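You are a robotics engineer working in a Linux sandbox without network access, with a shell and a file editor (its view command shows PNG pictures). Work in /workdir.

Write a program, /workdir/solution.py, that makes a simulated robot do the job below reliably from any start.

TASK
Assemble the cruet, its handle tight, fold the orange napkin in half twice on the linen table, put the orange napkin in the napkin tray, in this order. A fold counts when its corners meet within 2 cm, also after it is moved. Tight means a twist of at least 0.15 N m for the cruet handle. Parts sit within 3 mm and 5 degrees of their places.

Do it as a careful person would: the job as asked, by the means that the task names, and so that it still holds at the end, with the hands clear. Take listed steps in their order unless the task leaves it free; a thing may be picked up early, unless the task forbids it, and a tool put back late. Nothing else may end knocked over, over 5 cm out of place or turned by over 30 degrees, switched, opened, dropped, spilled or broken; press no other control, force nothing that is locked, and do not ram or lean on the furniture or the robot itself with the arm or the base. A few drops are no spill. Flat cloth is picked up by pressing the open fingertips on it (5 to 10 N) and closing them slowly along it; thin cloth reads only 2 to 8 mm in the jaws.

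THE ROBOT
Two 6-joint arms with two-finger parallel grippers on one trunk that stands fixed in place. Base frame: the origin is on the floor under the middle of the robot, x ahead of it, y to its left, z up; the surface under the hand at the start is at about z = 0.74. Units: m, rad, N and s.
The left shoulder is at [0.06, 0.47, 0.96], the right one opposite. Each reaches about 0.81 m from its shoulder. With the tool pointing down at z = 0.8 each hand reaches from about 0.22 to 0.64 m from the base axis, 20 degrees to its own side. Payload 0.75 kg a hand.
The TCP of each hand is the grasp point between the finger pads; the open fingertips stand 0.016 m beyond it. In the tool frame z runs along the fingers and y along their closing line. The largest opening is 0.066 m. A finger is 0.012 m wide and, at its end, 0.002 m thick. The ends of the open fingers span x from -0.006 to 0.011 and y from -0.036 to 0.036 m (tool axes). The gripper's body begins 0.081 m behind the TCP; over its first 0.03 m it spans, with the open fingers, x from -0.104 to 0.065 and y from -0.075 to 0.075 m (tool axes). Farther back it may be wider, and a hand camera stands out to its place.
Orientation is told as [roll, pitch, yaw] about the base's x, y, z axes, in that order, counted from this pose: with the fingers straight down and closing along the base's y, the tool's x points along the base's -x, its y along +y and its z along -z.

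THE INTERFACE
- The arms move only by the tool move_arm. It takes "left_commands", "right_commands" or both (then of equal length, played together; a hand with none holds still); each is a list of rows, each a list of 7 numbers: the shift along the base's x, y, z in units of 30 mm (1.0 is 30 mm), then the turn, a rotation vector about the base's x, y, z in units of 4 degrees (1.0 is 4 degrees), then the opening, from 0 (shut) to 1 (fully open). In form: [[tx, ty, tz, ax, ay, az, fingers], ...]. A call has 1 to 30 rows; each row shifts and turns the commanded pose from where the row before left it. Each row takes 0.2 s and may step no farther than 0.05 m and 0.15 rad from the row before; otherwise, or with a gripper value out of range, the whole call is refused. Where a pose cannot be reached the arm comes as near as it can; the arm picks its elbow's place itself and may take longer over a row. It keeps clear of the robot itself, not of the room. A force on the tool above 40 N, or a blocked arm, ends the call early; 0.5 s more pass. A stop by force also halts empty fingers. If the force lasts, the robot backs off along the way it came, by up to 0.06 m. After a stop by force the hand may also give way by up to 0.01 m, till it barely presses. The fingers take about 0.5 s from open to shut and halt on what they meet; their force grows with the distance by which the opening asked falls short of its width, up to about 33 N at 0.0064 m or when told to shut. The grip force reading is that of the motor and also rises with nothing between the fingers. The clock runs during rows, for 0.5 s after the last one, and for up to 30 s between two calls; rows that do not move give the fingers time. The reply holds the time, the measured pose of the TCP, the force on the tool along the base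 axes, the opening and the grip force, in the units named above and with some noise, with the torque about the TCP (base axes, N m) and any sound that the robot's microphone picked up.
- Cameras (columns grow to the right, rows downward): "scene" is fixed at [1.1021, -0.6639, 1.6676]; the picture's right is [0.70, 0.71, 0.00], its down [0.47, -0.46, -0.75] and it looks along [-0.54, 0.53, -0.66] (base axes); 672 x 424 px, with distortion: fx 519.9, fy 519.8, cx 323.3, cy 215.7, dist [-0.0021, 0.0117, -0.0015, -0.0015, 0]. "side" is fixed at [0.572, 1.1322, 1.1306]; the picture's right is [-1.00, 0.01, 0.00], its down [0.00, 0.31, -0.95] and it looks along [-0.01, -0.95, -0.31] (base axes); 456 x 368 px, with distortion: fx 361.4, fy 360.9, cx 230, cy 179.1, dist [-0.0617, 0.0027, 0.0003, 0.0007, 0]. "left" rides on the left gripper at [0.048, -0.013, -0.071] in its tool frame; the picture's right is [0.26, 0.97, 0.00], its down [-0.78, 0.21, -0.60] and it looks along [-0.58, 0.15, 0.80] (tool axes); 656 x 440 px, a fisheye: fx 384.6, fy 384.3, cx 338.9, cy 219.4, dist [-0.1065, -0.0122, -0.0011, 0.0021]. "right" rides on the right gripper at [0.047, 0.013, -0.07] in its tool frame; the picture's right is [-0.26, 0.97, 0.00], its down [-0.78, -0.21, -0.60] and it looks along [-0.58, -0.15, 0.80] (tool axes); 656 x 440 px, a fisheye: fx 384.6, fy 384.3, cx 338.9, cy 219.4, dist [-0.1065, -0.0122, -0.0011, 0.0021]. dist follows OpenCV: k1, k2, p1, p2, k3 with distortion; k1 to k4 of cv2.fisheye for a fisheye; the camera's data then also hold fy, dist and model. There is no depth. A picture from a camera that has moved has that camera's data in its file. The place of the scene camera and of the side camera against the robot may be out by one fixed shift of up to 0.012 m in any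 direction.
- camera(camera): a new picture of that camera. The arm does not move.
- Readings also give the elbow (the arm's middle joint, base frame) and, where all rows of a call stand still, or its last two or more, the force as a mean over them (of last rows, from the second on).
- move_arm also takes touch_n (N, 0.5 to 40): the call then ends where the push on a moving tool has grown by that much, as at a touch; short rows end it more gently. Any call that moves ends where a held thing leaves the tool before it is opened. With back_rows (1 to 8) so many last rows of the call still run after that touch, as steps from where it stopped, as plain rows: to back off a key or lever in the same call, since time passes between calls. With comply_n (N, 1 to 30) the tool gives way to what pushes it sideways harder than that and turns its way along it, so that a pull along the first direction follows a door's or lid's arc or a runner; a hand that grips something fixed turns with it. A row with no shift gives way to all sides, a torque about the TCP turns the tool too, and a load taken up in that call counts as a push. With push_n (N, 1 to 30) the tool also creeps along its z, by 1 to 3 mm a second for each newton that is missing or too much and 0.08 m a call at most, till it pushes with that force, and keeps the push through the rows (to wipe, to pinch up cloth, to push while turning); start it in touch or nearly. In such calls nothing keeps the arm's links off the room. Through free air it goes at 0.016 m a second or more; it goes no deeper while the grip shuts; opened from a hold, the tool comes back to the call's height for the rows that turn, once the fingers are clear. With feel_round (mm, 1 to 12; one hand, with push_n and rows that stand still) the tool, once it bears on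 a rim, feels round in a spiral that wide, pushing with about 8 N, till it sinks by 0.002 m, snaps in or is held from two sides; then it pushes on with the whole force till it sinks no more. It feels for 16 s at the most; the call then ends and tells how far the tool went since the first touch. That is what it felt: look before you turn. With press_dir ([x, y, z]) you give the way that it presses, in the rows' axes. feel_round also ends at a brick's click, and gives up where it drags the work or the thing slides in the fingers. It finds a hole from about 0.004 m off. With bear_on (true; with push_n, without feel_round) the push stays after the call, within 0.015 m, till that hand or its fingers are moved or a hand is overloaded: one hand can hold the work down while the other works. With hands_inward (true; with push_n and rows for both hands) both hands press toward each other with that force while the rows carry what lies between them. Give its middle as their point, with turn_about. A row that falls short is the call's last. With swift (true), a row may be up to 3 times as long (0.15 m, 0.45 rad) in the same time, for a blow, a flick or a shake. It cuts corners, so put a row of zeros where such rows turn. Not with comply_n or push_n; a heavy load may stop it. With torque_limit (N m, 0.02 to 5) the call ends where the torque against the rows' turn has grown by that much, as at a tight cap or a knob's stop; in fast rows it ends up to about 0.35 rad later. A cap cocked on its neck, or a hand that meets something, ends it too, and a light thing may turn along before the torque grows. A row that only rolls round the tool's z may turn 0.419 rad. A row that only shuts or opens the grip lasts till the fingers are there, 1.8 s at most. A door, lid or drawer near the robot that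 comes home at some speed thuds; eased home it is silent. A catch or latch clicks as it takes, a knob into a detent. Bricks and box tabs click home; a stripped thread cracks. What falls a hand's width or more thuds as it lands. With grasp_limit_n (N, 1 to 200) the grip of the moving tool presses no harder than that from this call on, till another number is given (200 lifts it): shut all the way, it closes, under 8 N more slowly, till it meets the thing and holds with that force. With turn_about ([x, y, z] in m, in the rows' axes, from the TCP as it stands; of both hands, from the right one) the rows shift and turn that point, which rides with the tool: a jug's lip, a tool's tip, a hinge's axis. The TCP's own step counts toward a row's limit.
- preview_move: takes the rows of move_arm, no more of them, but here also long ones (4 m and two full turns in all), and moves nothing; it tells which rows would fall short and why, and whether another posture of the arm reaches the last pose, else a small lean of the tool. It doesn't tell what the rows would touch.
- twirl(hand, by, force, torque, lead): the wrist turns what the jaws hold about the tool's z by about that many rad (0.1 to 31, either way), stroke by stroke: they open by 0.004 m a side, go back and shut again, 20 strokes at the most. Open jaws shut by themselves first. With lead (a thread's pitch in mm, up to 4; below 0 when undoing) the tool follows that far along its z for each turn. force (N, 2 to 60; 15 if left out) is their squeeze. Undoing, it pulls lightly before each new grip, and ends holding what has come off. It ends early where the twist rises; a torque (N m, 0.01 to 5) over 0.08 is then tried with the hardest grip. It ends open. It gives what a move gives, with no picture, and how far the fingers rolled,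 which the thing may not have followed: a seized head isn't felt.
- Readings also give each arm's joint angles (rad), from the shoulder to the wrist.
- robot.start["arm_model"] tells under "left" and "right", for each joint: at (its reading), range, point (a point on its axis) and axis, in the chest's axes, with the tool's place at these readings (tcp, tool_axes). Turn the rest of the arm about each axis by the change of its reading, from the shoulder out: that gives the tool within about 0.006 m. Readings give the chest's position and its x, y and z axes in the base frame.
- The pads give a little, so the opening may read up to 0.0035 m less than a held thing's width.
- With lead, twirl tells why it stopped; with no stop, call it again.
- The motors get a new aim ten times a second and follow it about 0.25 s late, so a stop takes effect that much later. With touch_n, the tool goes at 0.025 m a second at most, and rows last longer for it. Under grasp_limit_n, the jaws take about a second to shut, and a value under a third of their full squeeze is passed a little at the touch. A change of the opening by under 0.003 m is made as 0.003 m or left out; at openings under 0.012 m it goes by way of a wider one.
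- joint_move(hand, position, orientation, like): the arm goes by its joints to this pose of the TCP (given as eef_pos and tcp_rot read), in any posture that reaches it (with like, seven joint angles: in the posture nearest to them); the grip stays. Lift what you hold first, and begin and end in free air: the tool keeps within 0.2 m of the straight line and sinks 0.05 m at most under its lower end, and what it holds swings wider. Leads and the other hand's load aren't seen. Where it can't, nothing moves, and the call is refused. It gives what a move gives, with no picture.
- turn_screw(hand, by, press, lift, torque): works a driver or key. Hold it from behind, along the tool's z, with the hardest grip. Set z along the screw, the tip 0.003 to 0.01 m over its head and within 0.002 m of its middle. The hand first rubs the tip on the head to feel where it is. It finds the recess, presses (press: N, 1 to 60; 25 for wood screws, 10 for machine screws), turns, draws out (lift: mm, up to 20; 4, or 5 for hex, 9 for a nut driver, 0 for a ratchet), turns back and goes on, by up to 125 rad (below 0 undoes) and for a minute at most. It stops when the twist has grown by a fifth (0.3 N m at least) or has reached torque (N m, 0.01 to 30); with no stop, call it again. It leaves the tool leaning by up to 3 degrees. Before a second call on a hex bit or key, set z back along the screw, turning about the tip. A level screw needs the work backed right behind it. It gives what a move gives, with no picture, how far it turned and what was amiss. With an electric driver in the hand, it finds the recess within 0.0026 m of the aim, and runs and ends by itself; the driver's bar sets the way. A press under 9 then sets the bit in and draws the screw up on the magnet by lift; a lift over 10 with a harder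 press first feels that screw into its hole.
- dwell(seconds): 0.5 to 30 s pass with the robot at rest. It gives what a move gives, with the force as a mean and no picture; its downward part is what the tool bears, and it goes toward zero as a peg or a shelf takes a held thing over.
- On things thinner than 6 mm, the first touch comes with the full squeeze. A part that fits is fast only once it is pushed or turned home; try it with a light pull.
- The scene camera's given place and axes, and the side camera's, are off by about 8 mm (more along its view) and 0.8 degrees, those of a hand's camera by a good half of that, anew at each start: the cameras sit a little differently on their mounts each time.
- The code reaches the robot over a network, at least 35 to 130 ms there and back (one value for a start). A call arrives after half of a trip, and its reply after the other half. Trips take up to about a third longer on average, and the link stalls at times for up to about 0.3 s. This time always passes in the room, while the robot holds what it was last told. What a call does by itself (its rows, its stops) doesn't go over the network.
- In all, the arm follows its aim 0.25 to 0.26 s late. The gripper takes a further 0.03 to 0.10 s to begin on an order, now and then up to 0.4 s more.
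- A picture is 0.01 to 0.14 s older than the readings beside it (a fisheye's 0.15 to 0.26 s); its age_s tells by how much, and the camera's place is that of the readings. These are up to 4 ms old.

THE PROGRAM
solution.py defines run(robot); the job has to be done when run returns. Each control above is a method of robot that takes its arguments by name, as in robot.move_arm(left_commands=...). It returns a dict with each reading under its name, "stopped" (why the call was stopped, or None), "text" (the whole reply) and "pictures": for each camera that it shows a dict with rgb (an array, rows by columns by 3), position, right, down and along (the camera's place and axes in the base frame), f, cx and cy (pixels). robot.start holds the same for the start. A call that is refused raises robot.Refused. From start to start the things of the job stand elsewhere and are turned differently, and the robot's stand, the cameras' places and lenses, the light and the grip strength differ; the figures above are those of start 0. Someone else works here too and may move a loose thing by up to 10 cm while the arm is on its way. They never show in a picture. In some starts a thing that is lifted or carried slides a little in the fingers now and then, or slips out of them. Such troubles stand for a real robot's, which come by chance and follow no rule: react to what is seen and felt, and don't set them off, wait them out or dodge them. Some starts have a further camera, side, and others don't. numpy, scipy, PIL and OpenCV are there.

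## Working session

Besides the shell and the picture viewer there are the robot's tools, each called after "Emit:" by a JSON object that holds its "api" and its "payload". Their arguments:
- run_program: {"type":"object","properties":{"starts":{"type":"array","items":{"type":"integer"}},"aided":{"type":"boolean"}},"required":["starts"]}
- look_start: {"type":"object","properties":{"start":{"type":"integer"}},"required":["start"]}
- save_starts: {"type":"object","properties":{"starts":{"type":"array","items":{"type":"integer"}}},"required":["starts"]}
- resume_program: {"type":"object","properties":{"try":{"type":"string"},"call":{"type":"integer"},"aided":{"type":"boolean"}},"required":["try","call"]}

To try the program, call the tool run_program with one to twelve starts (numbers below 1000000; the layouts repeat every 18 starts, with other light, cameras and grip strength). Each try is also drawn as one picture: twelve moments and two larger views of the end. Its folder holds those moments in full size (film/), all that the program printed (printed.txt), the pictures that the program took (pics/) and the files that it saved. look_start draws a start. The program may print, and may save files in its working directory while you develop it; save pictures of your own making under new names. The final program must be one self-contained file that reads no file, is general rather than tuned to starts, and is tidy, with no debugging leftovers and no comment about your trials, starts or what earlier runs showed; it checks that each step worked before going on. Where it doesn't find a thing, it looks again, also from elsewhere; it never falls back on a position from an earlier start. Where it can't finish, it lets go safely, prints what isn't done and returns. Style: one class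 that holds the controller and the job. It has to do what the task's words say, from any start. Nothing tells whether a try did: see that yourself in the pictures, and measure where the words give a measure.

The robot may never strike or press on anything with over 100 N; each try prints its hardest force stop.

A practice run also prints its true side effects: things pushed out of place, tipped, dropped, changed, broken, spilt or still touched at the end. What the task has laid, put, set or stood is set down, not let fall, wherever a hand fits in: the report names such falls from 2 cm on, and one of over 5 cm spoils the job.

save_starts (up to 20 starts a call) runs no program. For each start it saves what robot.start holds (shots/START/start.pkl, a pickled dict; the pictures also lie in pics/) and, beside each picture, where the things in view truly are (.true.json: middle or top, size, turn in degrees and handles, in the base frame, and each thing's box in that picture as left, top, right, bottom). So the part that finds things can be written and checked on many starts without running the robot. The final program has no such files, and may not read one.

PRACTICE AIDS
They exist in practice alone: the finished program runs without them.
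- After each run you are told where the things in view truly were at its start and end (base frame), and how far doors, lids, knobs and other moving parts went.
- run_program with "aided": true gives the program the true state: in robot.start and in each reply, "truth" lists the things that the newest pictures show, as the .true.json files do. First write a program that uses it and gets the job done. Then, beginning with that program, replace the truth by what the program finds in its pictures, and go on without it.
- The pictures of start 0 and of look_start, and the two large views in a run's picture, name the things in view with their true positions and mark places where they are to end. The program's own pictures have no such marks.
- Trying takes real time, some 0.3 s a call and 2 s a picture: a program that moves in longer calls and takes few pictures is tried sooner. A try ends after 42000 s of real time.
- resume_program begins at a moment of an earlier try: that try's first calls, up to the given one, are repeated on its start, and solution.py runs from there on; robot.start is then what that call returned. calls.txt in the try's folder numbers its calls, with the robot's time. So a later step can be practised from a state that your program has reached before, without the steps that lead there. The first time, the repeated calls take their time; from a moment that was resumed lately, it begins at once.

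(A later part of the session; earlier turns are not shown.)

```bash
cd /workdir && cat src/70_napkin.py
```

```text
    # ---- Taking hold of cloth ----

    def press(self, hand, pose):
        """Go down from a pose until the fingertips press with about 7 N; returns the place that they are kept from."""
        self.settle(hand, pose, TIPS, 0.0015)
        level, depth = self.tips(hand)[2], 0.012
        for _ in range(4):
            self.lower(hand, depth, step=0.004)
            level -= depth
            depth = 0.0045 - (self.tips(hand)[2] - level)
            if depth < 0.0008:
                break
        return at_height(self.tips(hand), level)

    def outward(self, hand, place):
        return bearing(heading(place - self.arms[hand].true.points[0]))

    def shut(self, hand, poses, openings):
        """Shut the fingers slowly on the napkin while the hand goes through poses."""
        self.taken[hand] = poses[-1]
        if self.follow({hand: poses}, rest=5, openings=openings):
            self.set_opening([hand], 0, rows=6)

    def pinch(self, hand, poses, openings, give=0.0):
        """Press the fingertips down from the first pose and shut them slowly, along the others."""
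        (place, tool), self.arms[hand].opening = poses[0], openings[0]
        self.move({hand: (place + 0.06 * UP, tool)})
        self.check_unmoved([hand])
        self.move({hand: (place + 0.005 * UP, tool)}, step=0.02)
        shift = self.press(hand, poses[0]) - place - tool @ TIPS + give - 0.003 * self.outward(hand, place)
        self.shut(hand, [(place + shift, tool) for place, tool in poses], openings)
        self.check_hold([hand])

    def nip(self, hand, spot, yaw):
        """Pinch up a pleat that runs along yaw."""
        self.pinch(hand, [self.tips_at(hand, spot + 0.009 * UP, pointing_down(yaw))] * 7, np.linspace(0.044, 0, 7))

    def scoop(self, hand, spot, yaw, slope=0.0):
        """Take up an edge on the left of yaw: one finger rests on a spot while the other sweeps the edge up to it."""
        openings = np.linspace(0.062, 0, 9)
        poses = [self.tips_at(hand, off(Record(origin=spot, yaw=yaw), 0, opening / 2, 0.01),
                              turn(-tilt * bearing(yaw)) @ pointing_down(yaw))
                 for opening, tilt in zip(openings, slope + np.linspace(0.01, 0.05, 9))]
        self.pinch(hand, poses, openings, 0.003 * bearing(yaw - np.pi / 2))

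    def spade_pose(self, hand, corner, style, ahead, aside, height=0.004, progress=1.0, swivel=0.0):
        """The pose with one finger slanting above the other, the lower one's tip ahead and inboard of a corner."""
        side, roll = SIDE[hand], np.interp(progress, (0, 1), style.rolls)
        yaw = corner.yaw - side * (style.slant + 0.8 * roll + swivel)
        tool = pitched(hand, yaw, style.pitch - swivel / 8, 0.0, style.spin - side * roll)
        tips = off(corner, ahead, -side * aside, height) + (style.opening / 2 + 0.002) * upper_side(tool)
        return tips - tool @ TIPS, tool

    def slip_under(self, hand, corner, style, entry):
        """Slip the lower finger under a raised edge, so far from its corner, and slide it to where it is to grip."""
        self.arms[hand].opening = style.opening
        goals = [{hand: self.spade_pose(hand, corner, style, *point)} for point in (
            (-0.02, entry - 0.008, 0.035, 0), (-0.022, entry, style.height, 0), (0.018, entry, style.height, 0),
            (0.018, max(entry - 0.04, style.grip[1]), 0.004, 0.67), style.grip)]
        self.move(*goals[:2])
        self.move(*goals[2:], step=0.01)

    def margin(self, hand, corner, style):
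        """How far the cloth reaches outward from the lower finger; somewhat too far if its edge is out of sight."""
        (ahead, aside), outward = style.grip, np.arange(0, 0.045, 0.001)
        line = np.array([[off(corner, ahead + 0.01, SIDE[hand] * (out - aside), 0.007) for out in outward]])
        votes = cloth_votes(self.look(hand), line)[0]
        return outward[votes > 0].max(initial=0 if (votes < 0).any() else aside + 0.012)

    def grip_corner(self, hand, corner, style):
        """Shift along the edge that lies on the lower finger until its corner is where it should be, and grip."""
        for _ in range(4):
            excess = self.margin(hand, corner, style) - style.grip[1]
            shift = excess if abs(excess) > 0.0055 else 0.0
            if shift:
                corner.origin = off(corner, 0, SIDE[hand] * shift)
                self.move({hand: self.spade_pose(hand, corner, style, *style.grip)}, step=0.005)
            if shift <= 0:
                break
        self.grips[hand] = Record(margin=style.grip[1] + excess - shift, spin=style.spin)
        self.shut_on_lower_finger(hand, corner, style)

    def shut_on_lower_finger(self, hand, corner, style):
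        place, tool = self.spade_pose(hand, corner, style, *style.grip, swivel=style.swivel)
        if style.swivel:
            self.move({hand: (place, tool)}, step=0.01)
        openings = np.linspace(style.opening, 0, 7)
        self.shut(hand, [(place + (opening - style.opening) / 2 * upper_side(tool), tool) for opening in openings], openings)

    def hover(self, hand, corner, style, height):
        spot = off(corner, 0, SIDE[hand] * (height - 0.05), height)
        self.move({hand: self.holding(hand, spot, pitched(hand, corner.yaw, 0.15, style.lean, style.spin))}, step=0.035)

    def find_corner(self, hand, corner, style):
        """The place of a corner, seen from close above."""
        side, self.arms[hand].opening = SIDE[hand], OPENING
        self.hover(hand, corner, style, 0.06)
        seen = fit_edges([self.look(hand)], corner, [(0.06, 0), (0, 0), (0, -0.04 * side)][::side], 0.05, 0.5)
        if not seen:
            raise Missed("a corner of the napkin is not where it should be")
        return seen.origin

    def take_corner(self, hand, corner, raised, style):
        """Grip a corner flat, by way of a point of its hem that the other hand has raised; returns the corner."""
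        for closeness in (1.0, 0.85):
            place = self.find_corner(hand, corner, style)
            corner = Record(origin=place, yaw=heading(raised - place) + SIDE[hand] * np.pi / 2)
            self.check_hold(set(HANDS) - {hand})
            self.slip_under(hand, corner, style, norm((raised - place)[:2]) - closeness * style.gap)
            self.grip_corner(hand, corner, style)
            if self.holds_cloth(hand):
                return corner
            self.lift_off([hand])
        raise Missed("a corner of the napkin could not be gripped")

    def holding(self, hand, spot, tool, way=None):
        """The pose with the fingertips at a spot, leaning that way, or from the shoulder, as far as it takes to reach."""
        axis = np.cross(self.outward(hand, spot) if way is None else way, UP)
        poses = [(spot - leaning @ TIPS, leaning) for leaning in (turn(lean * axis) @ tool for lean in np.arange(0, 1.1, 0.03))]
        return next((pose for pose in poses if self.reaches(hand, pose)), poses[-1])

    def holds_cloth(self, hand):
        return 0.0008 < self.width(hand) < 0.014

    def check_hold(self, hands):
        if not all(map(self.holds_cloth, hands)):
            raise Missed("the napkin is not in the fingers")

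    def drop_flaps(self, poses, way, width):
        """Open the hands with the fingers on the cloth's side at rest, so that the held corners fall flat that way."""
        openings = np.linspace(0, width, 5)
        paths = {}
        for hand, (place, tool) in poses.items():
            aside = at_height(tool[:, 1] * np.sign(tool[:, 1] @ way), abs(tool[2, 1]))
            paths[hand] = [self.holding(hand, place + tool @ TIPS + opening / 2 * aside, tool) for opening in openings]
        self.follow(paths, rest=3, openings=openings)
        self.lift_off(poses, 0.004 * way)

    def lift_off(self, hands, shift=0.0):
        self.move(*[{hand: self.holding(hand, self.tips(hand) + shift + rise * UP, self.pose(hand)[1]) for hand in hands}
                    for rise in (0.005, 0.08)], step=0.015)

    def let_go(self, hands):
        self.set_opening(hands, 0.06)
        self.lift_off(hands)

    def set_down(self):
        """Take what the hands hold of the napkin back to where they took it, let it go and draw the hands out."""
        poses = {hand: (place + 0.015 * UP, tool) for hand, (place, tool) in self.taken.items()
                 if self.arms[hand].opening == 0 and self.holds_cloth(hand)}
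        for hand in set(HANDS) - set(poses):
            self.draw_out(hand)
        if poses:
            self.move(poses, step=0.015, touch_n=15)
            self.set_opening(poses, 0.035)
        for hand in poses:
            self.draw_out(hand)

    def draw_out(self, hand):
        self.lift_off([hand], -0.045 * at_height(self.pose(hand)[1][:, 2], 0))

    # ---- Folding the napkin ----

    def slide_napkin(self, hem):
        """Draw the open napkin by its leading edge until its near hem lies where both hands can slip under it."""
        def at(hand, frame, height):
            spot = off(frame, 0.315 if shift[0] > -0.015 else 0.04, 0.135 * SIDE[hand], height)
            return self.tips_at(hand, spot, pointing_down(heading(self.outward(hand, spot))))

        shift, spin = OPEN_HEM.origin - hem.origin, OPEN_HEM.yaw - hem.yaw
        self.set_opening(HANDS, 0.015, rows=1)
        self.move({hand: at(hand, hem, 0.07) for hand in HANDS})
        self.check_unmoved(HANDS)
        self.move({hand: at(hand, hem, 0.02) for hand in HANDS})
        frames = [Record(origin=hem.origin + t * shift, yaw=hem.yaw + t * spin) for t in np.linspace(0, 1, 20)]
        levels = {hand: self.press(hand, at(hand, hem, 0.01))[2] - TABLE_Z for hand in HANDS}
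        self.follow({hand: [at(hand, frame, levels[hand]) for frame in frames] for hand in HANDS})
        self.lift_off(HANDS)

    def take_hem(self, hem):
        """Take the near hem by its corners: each hand in turn raises it for the other."""
        self.nip("left", off(hem, 0.012), hem.yaw)
        tool = turn(-0.65 * bearing(hem.yaw)) @ pointing_down(hem.yaw - 0.25)
        self.move({"left": self.holding("left", off(hem, 0.02, 0, 0.06), tool)}, step=0.015)
        corner = Record(origin=off(hem, -0.015, -0.135), yaw=hem.yaw - 0.1)
        self.take_corner("right", corner, off(hem, 0.008), UNDER_PLEAT)
        self.let_go(["left"])
        corner = Record(origin=off(hem, -0.02, 0.13), yaw=hem.yaw + 0.1)
        self.hover("left", corner, UNDER_CORNER, 0.1)
        self.move({"right": self.holding("right", RAISED_CORNER, pitched("right", 0.3, -0.1, 0.3))})
        self.take_corner("left", corner, RAISED_CORNER - [0.022, 0, 0], UNDER_CORNER)

    def off_centre(self):
        """How far left of the held hem's middle the middle between the hands is."""
        return (self.grips["right"].margin - self.grips["left"].margin) / 2

    def hem_poses(self, hem, ahead, height, pitch=0.0, lean=0.28):
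        """Poses that hold the hem by its corners, ahead of the line on which it is to lie."""
        return {hand: self.holding(hand, off(hem, ahead, self.off_centre() + SIDE[hand] * self.span / 2, height),
                                   pitched(hand, hem.yaw, pitch, lean, grip.spin), bearing(hem.yaw) if pitch < 0 else None)
                for hand, grip in self.grips.items()}

    def lower_hem(self, hem, by_corners):
        """The hem that lies on the table under the hands, found by its corners or else by its line alone."""
        views = [self.look(camera) for camera in ("scene", *HANDS)]
        if by_corners:
            return fit_edges(views, hem, [(0.04, HALF), (0, HALF), (0, -HALF), (0.04, -HALF)], 0.03, 0.12) or hem
        line = fit_edges(views, hem, [(0, HALF - 0.02), (0, 0.02 - HALF)], 0.03, 0.08) or hem
        return Record(origin=off(hem, (line.origin - hem.origin) @ bearing(line.yaw)), yaw=line.yaw)

    def stretch(self, hem, length, *point):
        """Part the hands until the edge between them holds them back."""
        for self.span in length - sum(grip.margin for grip in self.grips.values()) + np.arange(-0.012, 0.05, 0.007):
            self.move(self.hem_poses(hem, *point), step=0.018, rest=2)
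            lag = self.span - norm(self.tips("left") - self.tips("right"))
            if lag > 0.005:
                break
        self.span -= lag - 0.002
        self.check_hold(HANDS)

    def hang(self):
        """Lift the napkin over the place where it is to lie."""
        self.stretch(OPEN_HEM, 2 * HALF, 0.05, 0.13)
        self.move(self.hem_poses(OPEN_HEM, 0.09, 0.35), self.hem_poses(FOLDED_HEM, 0, 0.35), step=0.02, rest=10)

    def lay_folded(self):
        """Lay the lower half of the hanging napkin down and bring the upper half back over it."""
        hem = Record(origin=off(FOLDED_HEM, 0.003, -0.008), yaw=FOLDED_HEM.yaw + 0.015)
        for index, leg in enumerate(LAYING):
            self.check_hold(HANDS)
            hem = self.lower_hem(hem, index > 1) if index else hem
            aim = Record(origin=off(hem, *CREEP[:2]), yaw=hem.yaw + CREEP[2])
            self.move(*[self.hem_poses(aim, *point) for point in leg], step=0.012)
        self.drop_flaps(self.hem_poses(aim, *LAYING[-1][-1]), -bearing(hem.yaw), 0.04)

    def take_pair(self, fold, pair):
        """The left hand scoops up the fold and raises the strip's end for the right to grip its two open corners."""
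        fold.origin = self.find_corner("left", fold, UNDER_PAIR)
        self.scoop("left", off(fold, 0.017, -0.048), fold.yaw)
        top = off(fold, 0.023, -0.07, 0.06)
        self.move({"left": self.holding("left", top, turn(-0.55 * bearing(fold.yaw)) @ pointing_down(fold.yaw))}, step=0.015)
        pair.origin = self.take_corner("right", pair, top - 0.02 * bearing(fold.yaw), UNDER_FOLD).origin

    def take_fold(self, fold, pair):
        """The left hand lets the fold go and grips its corner flat, by way of the hem that the right now raises."""
        tool = pitched("right", pair.yaw + UNDER_FOLD.slant + UNDER_FOLD.swivel, 0.7, 0.0, -0.1)
        poses = {"left": self.holding("left", off(fold, 0.015, -0.055, 0.04), self.pose("left")[1])}
        self.move({"right": self.holding("right", off(pair, *UNDER_FOLD.grip, 0.02), tool), **poses}, step=0.01)
        self.drop_flaps(poses, bearing(fold.yaw + np.pi / 2), 0.05)
        fold = Record(origin=off(fold, -0.015, -0.01), yaw=fold.yaw)
        self.hover("left", fold, UNDER_PAIR, 0.08)
        self.move({"right": self.holding("right", off(pair, 0.024, 0.046, 0.06), tool)}, step=0.01)
        self.take_corner("left", fold, off(pair, 0.004, 0.046), UNDER_PAIR)

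    def far_end(self, end, radius):
        """The strip's end that lies on the table, found by its two free corners."""
        half = STRIP / 2
        views, pair = [self.look(camera) for camera in ("scene", *HANDS)], Record(origin=off(end, 0, -half), yaw=end.yaw)
        pair = fit_edges(views, pair, [(-0.08, 0), (0, 0), (0, 0.16)], radius, 4 * radius) or pair
        return Record(origin=off(pair, 0.003, 0.028 + self.span / 2 - self.off_centre()), yaw=pair.yaw + 0.01)

    def flip_end(self):
        """Draw the strip within reach by its near end and turn that end over onto the far one."""
        end = FAR_END
        self.stretch(end, STRIP, -0.17, 0.09, 0.2, 0.42)
        for leg, radius in zip(FLIPPING, (0.0, 0.07, 0.03)):
            self.check_hold(HANDS)
            end = self.far_end(end, radius) if radius else end
            self.move(*[self.hem_poses(end, *point, 0.42) for point in leg], step=0.012)
        self.drop_flaps(self.hem_poses(end, *FLIPPING[-1][-1], 0.42), bearing(end.yaw), 0.04)

    def near_hem(self):
        napkin = self.find_napkin(SPREAD)
        return Record(origin=napkin.corners[:2].mean(0), yaw=heading(napkin.corners[0] - napkin.corners[1]) - np.pi / 2)

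    def first_fold(self):
        hem = self.near_hem()
        for slack in (0.015, 0.03):
            if norm(hem.origin - OPEN_HEM.origin) > slack or abs(hem.yaw - OPEN_HEM.yaw) > 3.5 * slack:
                self.slide_napkin(hem)
                hem = self.near_hem()
        self.take_hem(hem)
        self.hang()
        self.lay_folded()
        self.find_napkin(HALVED)

    def second_fold(self):
        strip = self.find_napkin(HALVED)
        fold, pair = [Record(origin=corner, yaw=strip.yaw) for corner in strip.corners[:2]]
        self.take_pair(fold, pair)
        self.take_fold(fold, pair)
        self.flip_end()
        self.find_napkin(QUARTERED)

    # ---- Putting the napkin away ----

    def take_side(self, square):
        """Grip all layers flat at the middle of the first fold, which the right hand raises by the second."""
        spine = Record(origin=square.corners[0], yaw=square.yaw)
        side = Record(origin=off(spine, HALF), yaw=spine.yaw - np.pi / 2)
        self.scoop("right", off(spine, 0.045, -0.028), spine.yaw + np.pi / 2, 0.03)
        self.move({"right": self.holding("right", off(spine, 0.04, -0.035, 0.055), pitched("right", spine.yaw, 0.55, 0.4))}, step=0.01)
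        self.move({"left": self.spade_pose("left", side, UNDER_SIDE, -0.08, 0.06, 0.12)}, step=0.035)
        self.slip_under("left", side, UNDER_SIDE, 0.105)
        self.move({"right": self.holding("right", off(spine, 0.04, -0.035, 0.02), pitched("right", spine.yaw, 0.55, 0.4))}, step=0.01)
        self.shut_on_lower_finger("left", side, UNDER_SIDE)
        self.check_hold(["left"])
        self.drop_flaps({"right": self.pose("right")}, -bearing(spine.yaw), 0.05)
        self.move({"right": self.holding("right", off(spine, 0, -0.25, 0.22), pointing_down(0.9))}, step=0.04)
        return side

    def lay_in_tray(self, side, tray):
        """Draw the folded napkin over the tray's rim and lay it down on the floor of the tray."""
        def at(spot, yaw, pitch):
            return {"left": self.holding("left", spot, pitched("left", yaw, pitch, 0.0, UNDER_SIDE.spin))}

        path = [at(off(tray, ahead, 0, height), tray.yaw - np.pi, pitch) for ahead, height, pitch in CARRYING]
        self.move(at(self.tips("left") + 0.03 * UP, side.yaw, 0.7), *path, step=0.012)
        self.drop_flaps(path[-1], bearing(tray.yaw), 0.03)

    def put_away(self):
        tray = self.find_tray()
        side = self.take_side(self.find_napkin(QUARTERED))
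        again = square_rim([self.look("scene")], tray.origin)
        if again and again.merit > SURE and norm(again.origin - tray.origin) > 0.012:
            tray = again
        self.lay_in_tray(side, tray)
        inside = (self.find_napkin(QUARTERED).points - tray.origin) @ turn(UP * tray.yaw)[:, :2]
        if np.mean(np.abs(inside).max(1) < RIM / 2) < 0.95:
            raise Unfinished("the napkin is not within the tray's rim")
```

```bash
cd /workdir && cat src/80_run.py src/60_napkin_see.py; cat solution.py; cat tmp/s.sh
```

```text
    # ---- The whole job ----

    def persist(self, step):
        """Do a step, beginning anew when the napkin was missed."""
        for attempts_left in (3, 2, 1, 0):
            try:
                return step()
            except Missed:
                if not attempts_left:
                    raise
                self.set_down()

    def run(self):
        steps = [("looking round", self.survey), ("assembling the cruet", self.assemble_cruet),
                 ("the napkin's first fold", self.first_fold), ("its second fold", self.second_fold),
                 ("putting it in the napkin tray", self.put_away)]
        try:
            while steps:
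                self.persist(steps[0][1])
                steps.pop(0)
            print("The cruet is assembled and the folded napkin lies in its tray.")
        except (Unfinished, self.robot.Refused) as trouble:
            print(f"Stopped because {trouble}. Not done: {', '.join(name for name, _ in steps)}.")
            self.set_down()
        self.stand_back()


def run(robot):
    Job(robot).run()
    # ---- Seeing the napkin and its tray ----

    def stand_back(self, ahead=0.3, aside=0.24):
        self.move({hand: self.tips_at(hand, np.array([ahead, aside * SIDE[hand], TABLE_Z + 0.23]),
                                      pointing_down(-0.9 * SIDE[hand])) for hand in HANDS}, step=0.04)
        for hand in HANDS:
            self.reset_aim(hand)

    def overviews(self):
        """Pictures of the table from all cameras, with the hands somewhere else each time."""
        for spot in ((0.3, 0.24), (0.26, 0.4), (0.4, 0.45)):
            self.stand_back(*spot)
            yield [self.look(camera) for camera in ("scene", *HANDS)]

    def find_napkin(self, shape):
        """The outline of the napkin, which has to lie flat in that shape."""
        for views in self.overviews():
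            self.napkin = cloth_outline(views, shape.yaw)
            if self.napkin and np.abs(self.napkin.size - shape.size - 0.008).max() < 0.036:
                return self.napkin
        raise Unfinished(f"the napkin is not seen to lie {shape.name}")

    def check_unmoved(self, hands):
        """Before the fingers come down on the napkin, see that it still lies where it was found."""
        points = self.napkin.points[None, ::5]
        votes = sum(cloth_votes(view, points) / norm(points - view.place) for view in map(self.look, ("scene", *hands)))
        if np.mean(votes < 0) > 0.13:
            raise Missed("the napkin has been moved")

    def find_tray(self):
        """The middle of the napkin tray's rim and the way across it that leads to the left."""
        for spot, yaw in (((0.45, 0.3), 0.0), ((0.45, 0.3), -1.57), ((0.45, 0.45), 0.0), ((0.6, 0.3), 0.0)):
            self.move({"left": viewpoint(at_height(spot, TABLE_Z), 0.25, yaw, 0.13)}, step=0.04)
            tray = square_rim([self.look("scene"), self.look("left")], at_height(spot, RIM_Z))
            if tray:
                return tray
        raise Unfinished("the napkin tray is not to be seen")

import sys; sys.path[:0]=['/workdir/dev']
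from n4 import *
def run(robot): N4(robot).run()
#!/bin/bash
# very short report
cd /workdir; for r in "$@"; do for d in runs/${r}*; do echo "== $d" $(grep SAVED $d/out.txt | grep -v "fit_part\|tighten" | awk '{print $2"@"$4}'); grep "##\|FAIL\|\*\*\|!!\|False\|NO FIT\|Error\|Stopped" $d/out.txt | grep -v "!!.*cruet handle\|!!.*orange\|bread\|torque grew\|held[34]\|${SKIP:-zzzz}" | sed "s/\.0\b//g;s/ hand out of reach, approached as far as the arm can/ OOR/;s/out of reach, approached as far as the arm can/OOR/" | sed "s,: row [0-9]* (row [0-9]*: the arm would,,;s,; short by.*,," | cut -c1-120 | head -${HEAD:-12}; done; done
```

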